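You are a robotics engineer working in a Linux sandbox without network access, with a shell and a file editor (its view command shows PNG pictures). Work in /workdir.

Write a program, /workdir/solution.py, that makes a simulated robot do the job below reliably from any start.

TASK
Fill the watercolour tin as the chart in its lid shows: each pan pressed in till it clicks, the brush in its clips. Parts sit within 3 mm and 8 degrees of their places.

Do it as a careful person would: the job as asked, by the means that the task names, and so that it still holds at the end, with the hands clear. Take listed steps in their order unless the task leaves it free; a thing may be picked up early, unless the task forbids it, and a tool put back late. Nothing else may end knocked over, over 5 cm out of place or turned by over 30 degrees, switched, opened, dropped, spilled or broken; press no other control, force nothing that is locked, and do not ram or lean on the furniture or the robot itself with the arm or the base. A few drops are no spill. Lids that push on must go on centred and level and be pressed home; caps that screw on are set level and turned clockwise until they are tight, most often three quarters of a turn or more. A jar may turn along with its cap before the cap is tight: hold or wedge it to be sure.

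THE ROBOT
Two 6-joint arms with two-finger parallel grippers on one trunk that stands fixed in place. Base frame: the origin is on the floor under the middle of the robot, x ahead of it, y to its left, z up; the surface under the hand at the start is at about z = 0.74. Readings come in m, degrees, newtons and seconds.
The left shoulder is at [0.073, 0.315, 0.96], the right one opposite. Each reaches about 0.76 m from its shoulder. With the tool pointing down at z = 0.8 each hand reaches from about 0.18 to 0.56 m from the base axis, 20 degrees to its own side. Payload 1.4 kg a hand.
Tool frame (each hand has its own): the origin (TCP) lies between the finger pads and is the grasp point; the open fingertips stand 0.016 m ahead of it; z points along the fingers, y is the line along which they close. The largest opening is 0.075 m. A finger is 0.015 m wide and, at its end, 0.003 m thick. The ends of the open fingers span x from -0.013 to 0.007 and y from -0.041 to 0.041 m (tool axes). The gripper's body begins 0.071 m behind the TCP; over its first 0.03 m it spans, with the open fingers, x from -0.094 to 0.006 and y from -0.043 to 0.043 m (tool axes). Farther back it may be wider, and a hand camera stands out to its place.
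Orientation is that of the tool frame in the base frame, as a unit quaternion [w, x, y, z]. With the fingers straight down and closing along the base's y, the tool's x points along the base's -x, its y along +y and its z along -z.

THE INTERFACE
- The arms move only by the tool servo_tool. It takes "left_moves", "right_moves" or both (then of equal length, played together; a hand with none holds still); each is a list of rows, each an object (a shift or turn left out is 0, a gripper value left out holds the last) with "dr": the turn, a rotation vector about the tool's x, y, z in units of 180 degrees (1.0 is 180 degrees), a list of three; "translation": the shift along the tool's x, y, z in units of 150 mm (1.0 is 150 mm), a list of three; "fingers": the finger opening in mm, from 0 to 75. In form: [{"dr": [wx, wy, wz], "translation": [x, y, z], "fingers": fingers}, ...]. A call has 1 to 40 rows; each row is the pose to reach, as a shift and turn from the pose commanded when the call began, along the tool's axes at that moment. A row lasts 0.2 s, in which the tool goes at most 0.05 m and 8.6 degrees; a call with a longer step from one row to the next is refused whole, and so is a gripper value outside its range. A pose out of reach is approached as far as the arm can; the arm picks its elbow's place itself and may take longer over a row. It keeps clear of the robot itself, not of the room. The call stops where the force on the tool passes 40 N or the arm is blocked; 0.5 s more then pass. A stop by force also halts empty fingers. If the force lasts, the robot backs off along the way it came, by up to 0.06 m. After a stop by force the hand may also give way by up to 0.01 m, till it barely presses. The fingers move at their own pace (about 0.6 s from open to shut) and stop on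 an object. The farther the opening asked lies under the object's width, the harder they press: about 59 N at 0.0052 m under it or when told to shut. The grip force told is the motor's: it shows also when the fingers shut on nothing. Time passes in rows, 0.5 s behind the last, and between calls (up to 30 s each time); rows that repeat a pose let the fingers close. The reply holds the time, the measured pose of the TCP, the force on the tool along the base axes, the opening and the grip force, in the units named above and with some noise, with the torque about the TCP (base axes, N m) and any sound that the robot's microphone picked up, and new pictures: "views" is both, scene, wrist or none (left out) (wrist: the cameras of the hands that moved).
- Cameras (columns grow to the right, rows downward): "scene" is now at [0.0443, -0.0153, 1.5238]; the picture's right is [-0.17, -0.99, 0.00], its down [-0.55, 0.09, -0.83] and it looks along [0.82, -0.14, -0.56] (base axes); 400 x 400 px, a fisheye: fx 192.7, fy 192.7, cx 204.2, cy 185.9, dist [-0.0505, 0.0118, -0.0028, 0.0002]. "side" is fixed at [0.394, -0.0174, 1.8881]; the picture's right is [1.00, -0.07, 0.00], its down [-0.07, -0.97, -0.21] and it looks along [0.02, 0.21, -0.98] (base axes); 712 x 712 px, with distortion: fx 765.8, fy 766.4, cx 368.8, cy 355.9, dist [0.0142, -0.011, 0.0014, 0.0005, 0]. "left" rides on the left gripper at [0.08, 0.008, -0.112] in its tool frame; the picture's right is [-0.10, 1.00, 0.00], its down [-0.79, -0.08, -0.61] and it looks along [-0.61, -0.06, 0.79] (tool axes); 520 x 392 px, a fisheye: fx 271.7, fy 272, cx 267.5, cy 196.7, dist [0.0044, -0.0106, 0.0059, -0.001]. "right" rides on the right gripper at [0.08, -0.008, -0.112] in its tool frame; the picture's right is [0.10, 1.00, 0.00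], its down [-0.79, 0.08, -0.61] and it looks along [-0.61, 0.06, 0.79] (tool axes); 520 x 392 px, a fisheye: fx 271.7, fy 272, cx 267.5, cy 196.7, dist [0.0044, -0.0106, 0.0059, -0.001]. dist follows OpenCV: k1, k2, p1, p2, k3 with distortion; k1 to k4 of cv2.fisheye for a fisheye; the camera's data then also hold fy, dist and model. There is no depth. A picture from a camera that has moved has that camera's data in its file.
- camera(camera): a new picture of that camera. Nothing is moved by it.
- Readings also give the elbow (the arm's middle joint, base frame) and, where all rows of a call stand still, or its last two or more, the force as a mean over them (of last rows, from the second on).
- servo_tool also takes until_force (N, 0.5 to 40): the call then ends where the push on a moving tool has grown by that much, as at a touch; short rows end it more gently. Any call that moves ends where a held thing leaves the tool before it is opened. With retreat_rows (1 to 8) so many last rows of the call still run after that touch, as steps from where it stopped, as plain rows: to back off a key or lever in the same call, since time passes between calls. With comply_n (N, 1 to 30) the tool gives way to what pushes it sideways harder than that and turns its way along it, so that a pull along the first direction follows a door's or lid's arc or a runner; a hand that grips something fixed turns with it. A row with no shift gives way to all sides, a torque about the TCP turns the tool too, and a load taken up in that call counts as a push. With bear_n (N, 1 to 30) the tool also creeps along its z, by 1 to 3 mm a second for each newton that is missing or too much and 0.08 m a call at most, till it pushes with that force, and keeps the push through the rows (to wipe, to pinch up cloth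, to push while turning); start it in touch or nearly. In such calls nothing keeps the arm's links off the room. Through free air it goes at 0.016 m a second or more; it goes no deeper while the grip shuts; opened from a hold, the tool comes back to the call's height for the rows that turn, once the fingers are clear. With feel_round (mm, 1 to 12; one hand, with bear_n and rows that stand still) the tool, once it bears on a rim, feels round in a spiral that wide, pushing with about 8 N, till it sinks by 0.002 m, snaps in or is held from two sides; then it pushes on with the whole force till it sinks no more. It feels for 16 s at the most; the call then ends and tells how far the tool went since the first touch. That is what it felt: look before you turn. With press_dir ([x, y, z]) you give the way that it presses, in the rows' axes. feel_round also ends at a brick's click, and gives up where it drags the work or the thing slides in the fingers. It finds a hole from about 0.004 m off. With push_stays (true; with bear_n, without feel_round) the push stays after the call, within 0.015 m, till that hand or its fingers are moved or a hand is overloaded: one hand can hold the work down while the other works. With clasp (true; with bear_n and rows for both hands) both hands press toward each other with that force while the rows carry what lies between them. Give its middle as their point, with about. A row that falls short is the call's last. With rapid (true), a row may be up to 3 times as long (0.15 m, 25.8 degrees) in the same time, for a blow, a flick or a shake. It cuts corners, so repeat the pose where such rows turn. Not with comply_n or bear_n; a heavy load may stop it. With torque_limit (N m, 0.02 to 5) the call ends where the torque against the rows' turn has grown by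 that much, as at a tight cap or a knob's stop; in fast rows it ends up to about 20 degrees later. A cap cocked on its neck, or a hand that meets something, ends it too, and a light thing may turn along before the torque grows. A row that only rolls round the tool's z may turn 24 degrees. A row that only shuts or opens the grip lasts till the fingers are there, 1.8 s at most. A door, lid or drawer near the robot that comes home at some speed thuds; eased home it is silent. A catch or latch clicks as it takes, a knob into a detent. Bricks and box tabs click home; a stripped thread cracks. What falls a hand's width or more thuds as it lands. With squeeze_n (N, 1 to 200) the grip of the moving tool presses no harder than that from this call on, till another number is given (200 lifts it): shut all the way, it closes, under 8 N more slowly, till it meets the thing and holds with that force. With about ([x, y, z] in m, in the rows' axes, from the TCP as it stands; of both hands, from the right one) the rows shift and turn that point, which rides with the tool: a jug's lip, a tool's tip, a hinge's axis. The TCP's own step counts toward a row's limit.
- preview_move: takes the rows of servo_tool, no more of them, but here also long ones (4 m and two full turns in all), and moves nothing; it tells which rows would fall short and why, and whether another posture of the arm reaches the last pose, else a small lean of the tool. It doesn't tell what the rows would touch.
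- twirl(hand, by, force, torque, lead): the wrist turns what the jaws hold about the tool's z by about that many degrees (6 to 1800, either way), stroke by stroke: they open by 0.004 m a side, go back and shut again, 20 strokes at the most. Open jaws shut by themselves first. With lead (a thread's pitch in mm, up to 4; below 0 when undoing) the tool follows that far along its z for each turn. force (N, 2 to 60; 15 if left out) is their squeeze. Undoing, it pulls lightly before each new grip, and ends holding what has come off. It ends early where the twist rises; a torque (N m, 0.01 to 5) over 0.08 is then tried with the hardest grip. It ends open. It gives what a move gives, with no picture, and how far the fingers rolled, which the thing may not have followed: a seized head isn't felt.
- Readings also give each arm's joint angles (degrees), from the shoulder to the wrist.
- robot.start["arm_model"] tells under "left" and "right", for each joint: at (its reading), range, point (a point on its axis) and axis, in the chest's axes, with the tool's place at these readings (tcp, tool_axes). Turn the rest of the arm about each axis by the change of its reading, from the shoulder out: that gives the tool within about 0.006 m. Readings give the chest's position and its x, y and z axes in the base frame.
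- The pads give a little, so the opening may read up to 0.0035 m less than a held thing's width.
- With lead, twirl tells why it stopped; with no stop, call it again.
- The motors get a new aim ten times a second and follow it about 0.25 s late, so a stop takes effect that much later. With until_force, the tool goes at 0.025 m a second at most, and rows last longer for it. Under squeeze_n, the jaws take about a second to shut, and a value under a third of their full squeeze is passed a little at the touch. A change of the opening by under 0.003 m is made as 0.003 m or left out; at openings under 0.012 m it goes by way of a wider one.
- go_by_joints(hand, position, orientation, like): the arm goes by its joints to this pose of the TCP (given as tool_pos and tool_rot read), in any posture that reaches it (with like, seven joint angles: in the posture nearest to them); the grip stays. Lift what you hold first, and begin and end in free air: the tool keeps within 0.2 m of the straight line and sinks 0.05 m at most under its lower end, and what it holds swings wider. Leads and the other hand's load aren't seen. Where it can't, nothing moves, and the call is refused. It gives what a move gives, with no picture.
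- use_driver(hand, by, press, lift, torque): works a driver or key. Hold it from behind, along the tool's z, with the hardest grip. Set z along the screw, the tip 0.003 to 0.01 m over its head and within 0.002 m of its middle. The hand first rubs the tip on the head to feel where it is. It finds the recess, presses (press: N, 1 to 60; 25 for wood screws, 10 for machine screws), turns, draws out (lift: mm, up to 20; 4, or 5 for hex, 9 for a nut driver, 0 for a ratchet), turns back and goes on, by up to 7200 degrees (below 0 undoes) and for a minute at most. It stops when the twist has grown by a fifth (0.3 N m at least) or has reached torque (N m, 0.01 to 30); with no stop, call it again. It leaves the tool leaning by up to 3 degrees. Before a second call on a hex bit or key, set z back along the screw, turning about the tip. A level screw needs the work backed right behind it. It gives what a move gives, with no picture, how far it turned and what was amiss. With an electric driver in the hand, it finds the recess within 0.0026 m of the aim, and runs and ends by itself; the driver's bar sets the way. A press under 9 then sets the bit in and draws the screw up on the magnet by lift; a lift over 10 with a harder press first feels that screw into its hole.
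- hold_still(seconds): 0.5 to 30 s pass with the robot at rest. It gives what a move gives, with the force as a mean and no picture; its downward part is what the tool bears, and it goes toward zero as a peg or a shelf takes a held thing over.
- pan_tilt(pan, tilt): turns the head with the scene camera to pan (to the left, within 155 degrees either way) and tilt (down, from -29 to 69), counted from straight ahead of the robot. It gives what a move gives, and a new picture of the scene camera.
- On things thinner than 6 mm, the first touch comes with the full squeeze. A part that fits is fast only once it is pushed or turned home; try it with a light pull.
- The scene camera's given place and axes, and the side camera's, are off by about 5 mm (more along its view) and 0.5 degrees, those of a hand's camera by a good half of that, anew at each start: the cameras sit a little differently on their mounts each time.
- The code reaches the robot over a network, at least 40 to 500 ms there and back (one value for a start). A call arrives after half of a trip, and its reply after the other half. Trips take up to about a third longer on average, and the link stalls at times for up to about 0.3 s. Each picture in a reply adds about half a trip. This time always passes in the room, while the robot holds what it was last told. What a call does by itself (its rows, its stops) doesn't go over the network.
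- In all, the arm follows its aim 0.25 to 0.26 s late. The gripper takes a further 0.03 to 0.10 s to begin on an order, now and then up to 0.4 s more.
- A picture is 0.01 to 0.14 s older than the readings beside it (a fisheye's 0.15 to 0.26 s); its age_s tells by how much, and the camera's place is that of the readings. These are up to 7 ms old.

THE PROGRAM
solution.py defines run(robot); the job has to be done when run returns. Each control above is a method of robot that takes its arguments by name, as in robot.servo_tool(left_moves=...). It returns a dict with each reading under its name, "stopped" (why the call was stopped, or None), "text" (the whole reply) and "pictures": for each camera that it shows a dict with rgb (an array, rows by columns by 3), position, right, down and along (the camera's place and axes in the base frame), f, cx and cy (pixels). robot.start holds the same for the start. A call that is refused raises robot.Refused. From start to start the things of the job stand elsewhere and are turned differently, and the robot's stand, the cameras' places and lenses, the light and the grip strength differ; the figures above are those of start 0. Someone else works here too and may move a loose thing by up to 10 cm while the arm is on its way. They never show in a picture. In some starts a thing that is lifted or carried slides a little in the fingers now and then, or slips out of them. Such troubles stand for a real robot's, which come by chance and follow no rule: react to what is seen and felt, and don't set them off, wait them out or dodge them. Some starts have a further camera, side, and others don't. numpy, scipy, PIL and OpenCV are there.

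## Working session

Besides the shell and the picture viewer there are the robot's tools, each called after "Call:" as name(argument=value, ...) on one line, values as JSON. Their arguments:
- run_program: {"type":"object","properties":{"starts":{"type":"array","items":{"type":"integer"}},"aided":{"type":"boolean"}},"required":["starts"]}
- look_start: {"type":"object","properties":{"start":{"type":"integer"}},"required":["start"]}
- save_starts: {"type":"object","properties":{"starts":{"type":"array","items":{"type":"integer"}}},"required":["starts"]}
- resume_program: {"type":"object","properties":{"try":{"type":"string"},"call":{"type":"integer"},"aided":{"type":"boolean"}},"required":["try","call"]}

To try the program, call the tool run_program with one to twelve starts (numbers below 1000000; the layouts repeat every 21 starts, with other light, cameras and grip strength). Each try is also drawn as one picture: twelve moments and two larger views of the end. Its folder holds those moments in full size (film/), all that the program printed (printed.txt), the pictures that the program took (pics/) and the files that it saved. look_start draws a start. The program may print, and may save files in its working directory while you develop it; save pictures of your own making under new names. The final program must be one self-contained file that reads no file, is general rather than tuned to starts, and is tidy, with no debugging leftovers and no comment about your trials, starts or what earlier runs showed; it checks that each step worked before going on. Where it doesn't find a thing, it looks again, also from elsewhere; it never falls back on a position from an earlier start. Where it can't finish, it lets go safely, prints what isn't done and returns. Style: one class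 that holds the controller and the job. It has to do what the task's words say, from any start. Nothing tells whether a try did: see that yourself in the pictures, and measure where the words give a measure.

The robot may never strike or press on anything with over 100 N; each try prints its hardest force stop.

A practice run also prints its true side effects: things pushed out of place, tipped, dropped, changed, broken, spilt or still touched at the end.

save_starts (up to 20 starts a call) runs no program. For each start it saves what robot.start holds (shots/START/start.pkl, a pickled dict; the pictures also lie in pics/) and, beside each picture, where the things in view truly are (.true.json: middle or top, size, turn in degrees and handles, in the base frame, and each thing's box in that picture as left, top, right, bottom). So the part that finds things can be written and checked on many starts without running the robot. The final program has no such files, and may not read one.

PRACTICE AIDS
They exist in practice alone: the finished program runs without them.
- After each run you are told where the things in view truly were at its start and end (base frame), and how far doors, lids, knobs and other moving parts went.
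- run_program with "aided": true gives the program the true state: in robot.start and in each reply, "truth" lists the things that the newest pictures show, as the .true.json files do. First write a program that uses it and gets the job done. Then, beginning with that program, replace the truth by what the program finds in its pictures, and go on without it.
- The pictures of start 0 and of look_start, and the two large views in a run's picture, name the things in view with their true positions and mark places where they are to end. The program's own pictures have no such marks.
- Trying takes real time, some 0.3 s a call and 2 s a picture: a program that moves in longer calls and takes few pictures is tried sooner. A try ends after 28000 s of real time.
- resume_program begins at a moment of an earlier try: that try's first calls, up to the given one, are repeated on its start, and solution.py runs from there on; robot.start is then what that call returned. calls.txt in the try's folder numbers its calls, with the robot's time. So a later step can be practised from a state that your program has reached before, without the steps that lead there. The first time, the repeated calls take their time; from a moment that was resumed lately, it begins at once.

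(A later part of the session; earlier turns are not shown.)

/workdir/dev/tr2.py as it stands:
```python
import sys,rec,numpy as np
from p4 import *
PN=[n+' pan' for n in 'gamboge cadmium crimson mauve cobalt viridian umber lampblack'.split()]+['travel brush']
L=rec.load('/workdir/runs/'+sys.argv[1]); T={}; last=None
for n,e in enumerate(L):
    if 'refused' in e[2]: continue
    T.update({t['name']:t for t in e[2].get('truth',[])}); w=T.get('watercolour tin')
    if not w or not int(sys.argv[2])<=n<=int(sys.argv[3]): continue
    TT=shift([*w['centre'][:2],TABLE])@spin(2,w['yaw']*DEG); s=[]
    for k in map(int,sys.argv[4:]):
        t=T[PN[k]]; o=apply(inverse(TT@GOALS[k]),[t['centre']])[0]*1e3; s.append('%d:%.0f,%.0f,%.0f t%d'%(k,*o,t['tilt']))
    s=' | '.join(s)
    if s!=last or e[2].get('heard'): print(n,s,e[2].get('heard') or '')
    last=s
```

View /workdir/dev/m1.png

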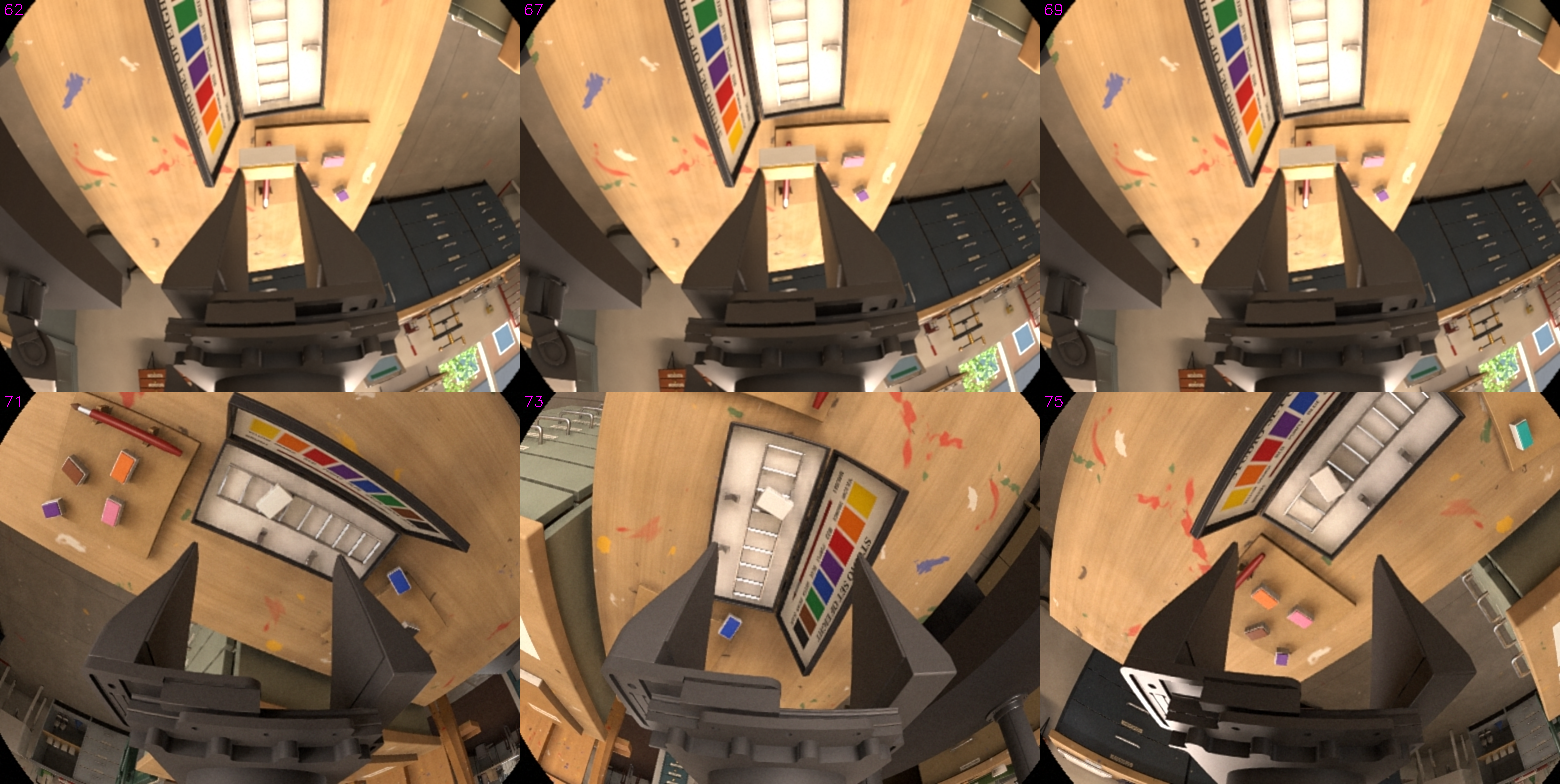

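```bash
cd /workdir/dev; ./lg.sh 047_start327 258 320 "settle|RECOVER|load" | cut -c1-150; python tr2.py 047_start327 292 330 5; sed -n '1,75p;138,400p' p3.py
```

```text
259   line 8 n1 [0.1 0.6] z 6.9 [0.4 0.4 0.1]
260   line 8 n0 [-0.5  0.5] z 7.2 [ 0.4  0.1 -0. ]
261   sink n1 [-0.2 -0.7  1.7] true [-3.2 -0.6  4. ] yaw 0 tilt 0
262    F [-0.5, 0.0, 11.0] press 0.7661 true [-3.2 -0.6  4. ] yaw 0 tilt 0
263    F [-1.7, 1.7, 17.0] press 0.7649 true [-3.2 -0.6  4. ] yaw 0 tilt 1
264    F [-1.6, 1.7, 3.0] press 0.7673 true [-2.3 -0.1  4. ] yaw 0 tilt 1
268   line 8 n2 [0.  0.9] z 8.8 [ 0.5 -0.4  0.2]
269   line 8 n0 [0.5 0.4] z 9.4 [ 0.5 -0.5  0.2]
270   sink n1 [-1.3  0.3  0.8] true [-1.9  1.2  3. ] yaw 0 tilt 1
271    F [-2.4, 1.4, 11.1] press 0.7641 true [-1.  -0.5  2. ] yaw 0 tilt 1
272    F [-1.0, 0.7, 17.0] press 0.7629 true [-0.5 -1.4  2. ] yaw 0 tilt 1
273    F [-3.0, 3.3, 22.2] press 0.7618 true [-0.5 -1.4  2. ] yaw 0 tilt 1
274    F [-3.6, 2.4, 25.6] press 0.7572 true [-0.5 -1.4  2. ] yaw 0 tilt 1
275    F [-0.2, 0.3, 5.2] press 0.7656 true [-0.5 -1.4  2. ] yaw 0 tilt 1
278   line 8 n1 [-0.3 -0.7] z 10.2 [ 0.1 -0.7 -0.2]
280   line 8 n1 [-0.1  0.7] z 10.7 [ 0.2 -0.6 -0.1]
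284   sink n4 [ 3.1 -1.7  1.5] true [-2.8 -1.5  4. ] yaw 0 tilt 0
287   line 8 n1 [ 0.7 -0.3] z 9.5 [ 0.2 -0.8 -0.2]
289   sink n2 [ 1.3 -2.3  1.2] true [-3.2 -0.6  4. ] yaw 0 tilt 0
290    F [-2.1, 2.0, 11.5] press 0.7654 true [-3.2 -0.6  4. ] yaw 0 tilt 0
291    F [-1.2, 3.2, 16.7] press 0.7635 true [-3.2 -0.6  4. ] yaw 0 tilt 2
292    F [-4.3, 2.0, 22.9] press 0.7623 true [-3.2 -0.6  4. ] yaw 0 tilt 3
293    F [-0.1, -0.6, 2.5] press 0.7653 true [-2.8 -1.5  4. ] yaw 0 tilt 3
293 A step failed: stopped in row 5 (left hand): the arm was blocked; the commanded pose is now the measured one
295   plan left stop 7.6 pitch 11 w 30 up 0.94 [-57.  35.  19. -61.  -8. -36.]
297   plan left stop 7.6 pitch 11 w 30 up 0.94 [-57.  35.  19. -61.  -8. -36.]
299   line 8 n1 [ 0.5 -1.7] z 7.7 [ 0.7 -0.9  0.2]
300   sink n1 [-1.2  0.8  0.5] true [-202.8  -15.     3. ] yaw -62 tilt 24
306   gone green [256.8   0.8 749.9]
306   stock [264.2  82.8 999.9] ['gre(256,15)']
306   review err [ 0.3  0.5 -0.2] tilt 0/0 False
306   left viridian pan true [-207.5   -6.2   -5. ] yaw -59 tilt 0
306 HANDLE viridian pan t=835 err [ 0.3  0.5 -0.2] tilt 0/0
308   plan right final 2.3 pitch -0 w 30 up 1.00 [ 26.  54. -15. -40.  -1. -56.]
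312   meas False err [ 65.8 -29.   -0.1] tilt 0/0 misfit 0.056
312 A step failed: the thing is not where it was
316   stock [221.7 -56.5 995.5] ['gre(191,42)']
316 HANDLE viridian pan t=866 err [-0.1 -0.5  0.1] tilt 0/0
318 A step failed: there is no way to look at that place
320 HANDLE viridian pan t=877 err [-0.1 -0.5  0.1] tilt 0/0
320 A step failed: there is no way to look at that place
292 5:-3,-1,4 t3 
294 5:-39,12,132 t5 
295 5:-41,12,132 t5 
296 5:-207,-11,138 t34 
297 5:-208,-11,138 t34 
298 5:-206,-16,34 t23 
299 5:-199,-18,11 t23 
300 5:-203,-15,3 t24 
302 5:-208,-6,-5 t0 
311 5:-279,-11,-5 t0 
from p2 import *


# ---------------------------------------------------------------- colours

# Each material: its colour beside the table's wood, and its spread in saturation, hue and brightness.
MATERIALS = {
    "yellow": ((267, 219, 52), (0.09, 0.02, 0.25)),
    "orange": ((252, 148, 76), (0.075, 0.017, 0.15)),
    "red": ((220, 68, 60), (0.1, 0.025, 0.25)),
    "purple": ((125, 76, 154), (0.065, 0.025, 0.3)),
    "blue": ((66, 87, 170), (0.1, 0.025, 0.3)),
    "green": ((60, 137, 70), (0.1, 0.035, 0.3)),
    "brown": ((153, 95, 62), (0.055, 0.013, 0.17)),
    "black": ((62, 57, 50), (0.06, 0.025, 0.3)),
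    "pink": ((266, 163, 188), (0.035, 0.018, 0.22)),
    "turquoise": ((62, 160, 150), (0.09, 0.025, 0.33)),
    "white": ((185, 171, 150), (0.05, 0.014, 0.33)),
    "wood": ((199, 160, 108), (0.028, 0.013, 0.35)),
}
NAMES = list(MATERIALS)
BLACK, WHITE, WOOD = map(NAMES.index, ("black", "white", "wood"))
SHADES, SPREADS = (np.array(column, np.float32) for column in zip(*MATERIALS.values()))
GROUND_LIGHT = {WOOD: SHADES[WOOD].sum(), WHITE: 600}
VAGUENESS = np.log(SPREADS.prod(1) / SPREADS[WOOD].prod())
WORK_AREA = np.array([(0.26, -0.4), (0.66, 0.5)])


def tone(rgb):
    """Chroma (a complex number) and brightness of colours."""
    r, g, b = np.moveaxis(np.maximum(rgb, 0) + 8, -1, 0)
    return (r - g + 1j * (r + g - 2 * b) / 1.732) / (r + g + b), np.log(np.maximum(np.maximum(r, g), b))


def unlikeness(rgb, shades):
    """How unlike each material, of the shades given, colours are, as a negative log likelihood."""
    (chroma, level), (own_chroma, own_level) = tone(rgb[..., None, :]), tone(shades)
    off, level = (chroma - own_chroma) * np.exp(-1j * np.angle(own_chroma)), level - own_level
    level[..., BLACK] = np.maximum(level[..., BLACK], 0)
    square = (off.real / SPREADS[:, 0]) ** 2 + (off.imag / SPREADS[:, 1]) ** 2 + (level / SPREADS[:, 2]) ** 2
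    return 5 * np.log1p(square / 7) + VAGUENESS


def lit(view, light=1.0):
    """The materials' shades in a view under this much light: bright ones bleach, and none exceeds the camera's range."""
    shades = SHADES * np.float32(light)
    return np.minimum(shades + np.maximum(shades[:, :2].mean(1, keepdims=True) - 243, 0), 255 * view.gain)


def material_costs(view, rgb, light=1.0):
    """How unlike each material colours in a view are, allowing for overexposure."""
    costs, full = unlikeness(rgb, SHADES * np.float32(light)), rgb[..., 0] > 240 * view.gain[0]
    costs[full] = np.minimum(costs[full], unlikeness(rgb[full], lit(view, light)))
    return costs


def classify(view):
    """Add to the view the gain that gives the wood its usual colour, and each pixel's odds for each material."""
    points = grid(*np.linspace(*WORK_AREA, 50).T, [TABLE])
    uv = project(view, points)
    seen = in_sight(view, uv)
    near = np.argsort(norm(points[seen] - place(view.pose)))[:1200]
    colours = sample(view.rgb, uv[seen][near]).astype(np.float32)
    warm = colours[colours[:, 0] > 1.45 * colours[:, 2] + 10]
    view.gain = SHADES[WOOD] / np.median(warm, 0) if len(warm) > 20 else np.ones(3, np.float32)
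    likely = np.exp(-material_costs(view, cv2.GaussianBlur(view.rgb * view.gain, (0, 0), 0.7)))
    view.odds = (255 * likely / (likely.sum(-1, keepdims=True) + 1e-4)).astype(np.uint8)


def evidence(view, materials):
    """A map from -1 to 1 of whether a pixel shows one of the materials; 0 where the view is masked."""
    return (view.odds[..., materials].sum(-1, dtype=np.float32) / 127.5 - 1) * view.free


def far_edge(view):

# ---------------------------------------------------------------- the pans

PAN = np.array([0.0095, 0.015, 0.006])
BOARD = 0.008
CORNERS = grid((-1, 1), (-1, 1), (-1, 1))
FACES = np.array([[0, 1, 3, 2], [4, 6, 7, 5], [0, 4, 5, 1], [2, 3, 7, 6], [0, 2, 6, 4], [1, 5, 7, 3]])
PAN_BODY = CORNERS * (0.0094, 0.0149, 0.00525) - (0, 0, 0.00075)
PAN_PAINT = CORNERS * (0.0083, 0.0141, 0.00075) + (0, 0, 0.00525)
LEANS = np.array([(0, 0), (0, 20), (25, 0), (47, 0), (22, 16), (22, -16), (90, 0), (90, 18), (90, -18), (180, 0),
                  (0, 90)]) * DEG
ATTITUDES = (spin(2, np.arange(0, 360, 15) * DEG) @ (spin(0, LEANS[:, 1]) @ spin(1, LEANS[:, 0]))[:, None])


def face_cover(corners, directions, blur):
    """How much each face of a box (corners in the camera's frame) covers each direction."""
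    faces = corners[..., FACES, :]
    outward = np.cross(faces[..., 1, :] - faces[..., 0, :], faces[..., 2, :] - faces[..., 0, :])
    facing = (outward * faces[..., 0, :]).sum(-1) < 0
    borders = unit(np.cross(np.roll(faces[facing], -1, -2), faces[facing])) * (0.85 / blur)
    inside = np.tanh(borders.astype(np.float32) @ directions.T.astype(np.float32))
    covered = np.zeros(facing.shape + (len(directions),), np.float32)
    covered[facing] = np.maximum(inside[:, :2] + inside[:, 2:], 0).prod(1) / 4
    return covered


def pan_layers(poses, directions, blur):
    """How much the body's six faces, the paint's sides and the paint's top cover each direction."""
    body, paint = (face_cover(apply(poses, box), directions, blur) for box in (PAN_BODY, PAN_PAINT))
    body[:, 5] = np.maximum(body[:, 5] - paint.sum(1), 0)
    paint *= (np.maximum(1 - body.sum(1), 0) / np.maximum(paint.sum(1), 1e-3)).clip(0, 1)[:, None]
    return np.concatenate([body, paint[:, :4].sum(1, keepdims=True), paint[:, 5:]], 1)


def pan_patch(view, poses, image):
    """The pixels in and around pans (camera frame): directions, colours, and sectors for the background."""
    outline = pixels(view, apply(poses, CORNERS * PAN)).reshape(-1, 2)
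    mask = np.zeros_like(view.free)
    hull = cv2.convexHull(np.round(outline).astype(np.int32))
    cv2.fillConvexPoly(mask, hull, 1)
    cv2.polylines(mask, [hull], True, 1, 7)
    rows, columns = np.nonzero(mask & view.free)
    uv = np.stack([columns, rows], 1)
    bearing = np.arctan2(*(uv - outline.mean(0)).T) * 6 / np.pi
    sectors = np.maximum(1 - np.abs((bearing - np.arange(12)[:, None] + 6) % 12 - 6), 0)
    return rays(view, uv), image[rows, columns] * view.gain, sectors.astype(np.float32)


def draw_pan(patch, poses, blur):
    """Draw a pan at each pose, each face in the colour that fits best. Gives misfits, colours and areas."""
    directions, seen, sectors = patch
    layers = pan_layers(poses, directions, blur)
    layers = np.concatenate([layers, sectors * np.maximum(1 - layers.sum(1, keepdims=True), 0)], 1)
    colours = np.linalg.solve(layers @ layers.swapaxes(1, 2) + 0.01 * np.eye(20, dtype=np.float32), layers @ seen)
    return (layers.swapaxes(1, 2) @ colours - seen).reshape(len(poses), -1), colours, layers.sum(-1)


def fit_pan(view, guess, spread, blurs=(1.6, 0.6)):
    """The pose near the guess at which a drawn pan matches the picture; spread is along the pan's own axes."""
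    start = pose = inverse(view.pose) @ guess
    for blur in blurs:
        patch = pan_patch(view, pose, cv2.GaussianBlur(view.rgb, (0, 0), blur))
        if len(patch[0]) < 80:
            break
        x, _ = least_squares(lambda x: draw_pan(patch, pose @ twist(x), np.hypot(blur, 0.75) / view.focal[0])[0],
                             [2e-3] * 3 + [1e-4] * 3, spread, untwist(inverse(start) @ pose), 40.0)
        pose = pose @ twist(x)
    return view.pose @ pose


def straightness(view, image, pose):
    """For each face of a pan (camera frame), the share of its outline that shows as a straight edge; and its area."""
    uv = pixels(view, np.concatenate([apply(pose, PAN_BODY)[FACES[:5]], apply(pose, PAN_PAINT)[FACES[5:]]]))
    sides = np.roll(uv, -1, 1) - uv
    along = unit(sides)[:, :, None]
    across = along[..., ::-1] * (-1, 1)
    points = (uv[:, :, None] + sides[:, :, None] * np.linspace(0.2, 0.8, 6)[:, None]
              + across * np.linspace(-1, 1, 5).reshape(-1, 1, 1, 1, 1))
    rise, drift = (norm(sample(image, points + step) - sample(image, points - step)) for step in (across, along))
    shown = in_sight(view, points)
    shares = (np.clip(10 * (rise - 3 * drift), 0, 1) * shown).sum(-1) / (shown.sum(-1) + 0.5)
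    return shares.max(0).mean(1), np.maximum(sides[:, 0, 1] * sides[:, 1, 0] - sides[:, 0, 0] * sides[:, 1, 1], 0)


def judge_pans(view, poses):
    """Sightings of a pan at each pose: how badly it fits, how much of it shows and what its colour is."""
    levels = cv2.GaussianBlur(np.log(view.rgb * view.gain + 20), (0, 0), 0.7)
    seen = inverse(view.pose) @ poses
    patch = pan_patch(view, seen, cv2.GaussianBlur(view.rgb, (0, 0), 0.6))
    misfits, colours, areas = draw_pan(patch, seen, 0.95 / view.focal[0])
    plain = np.sum((patch[1] - patch[1].mean(0)) ** 2) + 1 if len(patch[1]) else 1
    sightings = []
    for pose, local, misfit, colour, area in zip(poses, seen, misfits, colours, areas + 1e-6):
        outline = cv2.convexHull(pixels(view, apply(local, CORNERS * PAN)).astype(np.float32))
        paint = area[6:8] @ colour[6:8] / area[6:8].sum()
        as_other = material_costs(view, colour)
        bare_ground = (as_other[8:, view.ground] < as_other[8:].min(1) + 1.5) & (area[8:] > 0.5)
        light = np.quantile(colour[8:][bare_ground].sum(1), 0.8) / GROUND_LIGHT[view.ground] if bare_ground.any() else 1
        lights = np.clip(light, 0.6, 1.4) ** 0.6 * np.array([0.8, 1.1] if 0.6 < pose[2, 2] < 0.97 else [1])
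        as_paint = np.min([material_costs(view, paint[None], light)[0] for light in lights], 0)
        if as_paint.argmin() in (BLACK, WHITE):
            rimmed = colour[5].sum() > 1.4 * paint.sum() and (pose[2, 2] > 0.5 or paint.max() < 55)
            as_paint[BLACK] = as_paint.min() + (0 if rimmed else 4)
        upper = np.outer(pose[2, :3], (-1, 1)).ravel() > 0.8
        as_body = np.where(upper, as_other[:6, WHITE], as_other[:6, [BLACK, WHITE]].min(1))
        stray = np.clip(as_body - as_other[:6, :WHITE].min(1), 0, 4) @ area[:6]
        bare = np.clip(as_paint[:WHITE].min() - as_paint.min(), 0, 4)
        _, axis, angle = resting(pose)
        unusual = (angle > DEG) + (axis == 1) + 2 * (pose[2, 2] < -0.5)
        misfit = np.sum(misfit ** 2) / plain * (1 + (stray + bare * area[6:8].sum()) / area[:8].sum())
        shares, sizes = straightness(view, levels, local)
        shares = shares[sizes >= 0.4 * sizes.max()]
        sightings.append(SimpleNamespace(
            view=view, pose=pose, misfit=misfit, cost=np.log(misfit + 0.003) + 0.17 * unusual, paint=area[6:8].sum(),
            shown=area[:8].sum() / cv2.contourArea(outline) / 0.9,
            alone=bare_ground @ area[8:] / area[8:].sum(), straight=shares.max(), boxy=shares.mean(),
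            colour=np.minimum(as_paint[:WHITE] - as_paint[:WHITE].min(), 8)
            * np.clip(area[7] / 150 - 0.3, 0, 1) * (1 - bare / 4)))
    return sightings


def resting(pose):
    """The pose turned so that the axis nearest to the vertical is vertical; that axis, and the angle turned."""
    axis = np.abs(pose[2, :3]).argmax()
    up = pose[:3, axis] * np.sign(pose[2, axis])
    angle = np.arccos(min(up[2], 1))
    turn = Rotation.from_rotvec(unit(np.cross(up, UP)) * angle).as_matrix()
    return frame(turn @ pose[:3, :3], place(pose)), axis, angle


def underside(pose):
    """How high above the table the lowest corner of a pan is."""
    return pose[2, 3] - np.abs(pose[2, :3]) @ PAN - TABLE


def refit_pan(view, pose, turn=0.2, lift=0.004):
    """Fit a pan from a pose, allowing for about this much turn and lift; one that lies flat stays so."""
    _, axis, angle = resting(pose)
    upward = np.arange(3) == axis
    return fit_pan(view, pose, np.r_[np.where(upward | (angle > DEG), turn, 1e-5), np.where(upward, lift, 0.004)])


def best_pan(view, guesses):
    """The best sighting from any of the guesses; in the tin, a pan most likely sits in a well."""
    fits = [fit_pan(view, guess, [0.2] * 3 + [0.004] * 3) for guess in guesses]
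    best = min(judge_pans(view, np.array(fits)), key=lambda sighting: sighting.misfit).pose
    starts = [best, resting(best)[0]] + [resting(fit)[0] for fit in fits if abs(fit[2, 0]) > 0.9][:1]
    if best[2, 2] < 0.5:
        line = unit(place(best) - place(view.pose))
        mirrored = frame((np.eye(3) - 2 * np.outer(line, line)) @ best[:3, :3] * (-1, 1, 1), place(best))
        starts.append(resting(mirrored)[0])
    starts += [start @ spin(1, np.pi) for start in starts if start[2, 2] < 0.5]
    fits = [refit_pan(view, start) for start in starts]
    fits = [fit for fit in fits if not DEG < resting(fit)[2] < (12 if view.ground == WOOD else 25) * DEG]
    wells = sorted(view.wells, key=lambda well: norm(project(view, place(well)) - project(view, place(best))))[:1]
    sightings = judge_pans(view, np.array(fits + wells))
    sightings[-1].cost -= 0.45 * len(wells)
    return min(sightings, key=lambda sighting: sighting.cost)


def is_pan(sighting):
    """Whether a sighting is of a pan rather than of a stain, a shadow or an edge."""
    if abs(sighting.pose[2, 3] - TABLE - 0.014) > 0.022:
        return False
    if sighting.view.ground == WHITE:
        return sighting.shown > 0.45 and sighting.paint > 40 and sighting.misfit < 0.4 and sighting.straight > 0.4
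    straight = sighting.straight if sighting.colour.max() > 3 else sighting.boxy
    return sighting.shown > 0.6 and sighting.alone > 0.4 and straight > 0.5 + 0.5 * sighting.misfit


def track_paint(view, guess, paint, spread):
    """Fit the outline of a pan's paint. Gives the pose and the number of edge points that fit."""
    rgb, tint = cv2.GaussianBlur(view.rgb * view.gain / SHADES[WHITE], (0, 0), 0.6), SHADES[paint] / SHADES[WHITE]
    pale = rgb.min(2)
    dull = pale if paint == BLACK else 1 - rgb @ unit(tint - tint.mean())
    start = pose = inverse(view.pose) @ guess
    half = PAN_PAINT[-1]
    for reach in (6, 3, 2, 1.5):
        eye, found = place(inverse(pose)), []
        for out in np.array([(1, 0, 0), (-1, 0, 0), (0, 1, 0), (0, -1, 0)]):
            middle = half * (out + UP) - 0.0005 * UP * (eye @ out > half @ np.abs(out))
            along = 0.85 * half * np.cross(UP, out)
            edges = edge_points([(middle - along, middle + along, out, 10)])
            uv, normals = edge_normals(view, pose, edges)
            offset, contrast = find_edges(pale if eye @ out > 0.04 else dull, uv, normals, reach)
            found.append((edges[0], uv + (offset[:, None] + 0.3) * normals, normals, contrast > 0.04))
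        points, uv, normals, clear = map(np.concatenate, zip(*found))
        clear &= in_sight(view, uv - 2.5 * normals)

        def residuals(x):
            return ((pixels(view, apply(pose @ twist(x), points)) - uv) * normals).sum(-1) * clear * 0.22

        x, _ = least_squares(residuals, [1e-4] * 3 + [1e-5] * 3, spread, untwist(inverse(start) @ pose), reach / 6)
        good = clear & (np.abs(residuals(x)) < 0.25)
        pose = pose @ twist(x)
    return SimpleNamespace(pose=view.pose @ pose, count=good.sum())


def turn_between(a, b):
    """The angle between two attitudes of a pan, which looks the same turned end for end."""
    return norm(untwist(inverse(a) @ b @ spin(2, [0, np.pi]))[:, :3]).min()


def fuse(sightings):
    """The attitude that suits the latest sightings best, at the point nearest to all their lines of sight."""
    sightings = sightings[-4:]
    attitudes = []
    for sighting in sorted(sightings, key=lambda s: norm(place(s.pose) - place(s.view.pose)) / s.shown ** 2):
        if all(turn_between(sighting.pose, other) > 9 * DEG for other in attitudes):
            attitudes.append(sighting.pose)
    options = [[s if turn_between(s.pose, attitude) < 9 * DEG else
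                judge_pans(s.view, refit_pan(s.view, frame(attitude[:3, :3], place(s.pose)), 0.02)[None])[0]
                for s in sightings] for attitude in attitudes]
    best = np.argmin([sum(s.cost for s in option) for option in options])
    weights, points = [], [place(s.pose) for s in options[best]]
    for s, point in zip(sightings, points):
        line = point - place(s.view.pose)
        weights.append(np.linalg.inv(np.eye(3) * (0.008 * norm(line)) ** 2 + np.outer(line, line) * (0.015 + 0.2 * s.misfit) ** 2))
    point = np.linalg.solve(sum(weights), sum(w @ p for w, p in zip(weights, points)))
    return frame(attitudes[best][:3, :3], point), options[best]


def guess_pans(view, point, paint_map, white_map):
    """For each way of lying, the pose near a point that covers most paint and white; the best few, with scores."""
    seen = inverse(view.pose) @ shift(point)
    step = 0.0016 * view.focal[0] / norm(place(seen))
    centre = pixels(view, place(seen))
    uv, moves = centre + step * grid(range(-12, 13), range(-12, 13)), step * grid(range(-5, 6), range(-5, 6))
    layers = pan_layers((seen @ ATTITUDES).reshape(-1, 4, 4), rays(view, uv), 0.4 * step / view.focal[0])
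    scores = sum(part.sum(1) @ sample(image, uv + moves[:, None]).T
                 for part, image in ((layers[:, 6:], paint_map), (layers[:, :6], white_map))).reshape(len(LEANS), -1)
    guesses = []
    for lean in np.argsort(-scores.max(1)):
        yaw, move = divmod(scores[lean].argmax(), len(moves))
        guesses.append((scores[lean].max(), shift(on_level(view, centre + moves[move], point[2])) @ ATTITUDES[lean, yaw]))
    return guesses


def on_level(view, uv, height):
    """The points at a height that show at pixels uv."""
    direction = rays(view, uv) @ view.pose[:3, :3].T
    return place(view.pose) + direction * ((height - place(view.pose)[2]) / np.minimum(direction[..., 2:], -1e-3))


def find_pans(view, wanted):
    """The pans that the view shows at the places for which wanted(points) holds."""
    white_map = np.clip(evidence(view, [WHITE]), -0.6, 1 if view.ground == WOOD else 0.1)
    seeds = []
    for k in view.sought:
        blob = cv2.GaussianBlur(view.odds[..., k] * view.free / np.float32(255), (0, 0), 4)
        rows, columns = np.nonzero((blob > (0.35 if view.ground == WOOD or k == BLACK else 0.15)) & (blob >= cv2.dilate(blob, np.ones((15, 15)))))
        points = on_level(view, np.stack([columns, rows], 1), TABLE + 0.015)
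        near = wanted(points) & (norm(points - place(view.pose)) < 0.36)
        seeds += [(k, point) for point in points[near]]
    found = []
    for k, point in seeds:
        if any(norm(point - place(pan.pose)) < 0.014 for pan in found):
            continue
        guesses = guess_pans(view, point - 0.005 * UP, evidence(view, [k] if k < WHITE else list(range(WHITE))), white_map)
        if guesses[0][0] < (45 if view.ground == WOOD else 15) or any(norm(place(guesses[0][1]) - place(pan.pose)) < 0.008 for pan in found):
            continue
        pan = best_pan(view, [pose for _, pose in guesses[:3]])
        if is_pan(pan) and all(norm(place(pan.pose) - place(other.pose)) > 0.012 for other in found):
```

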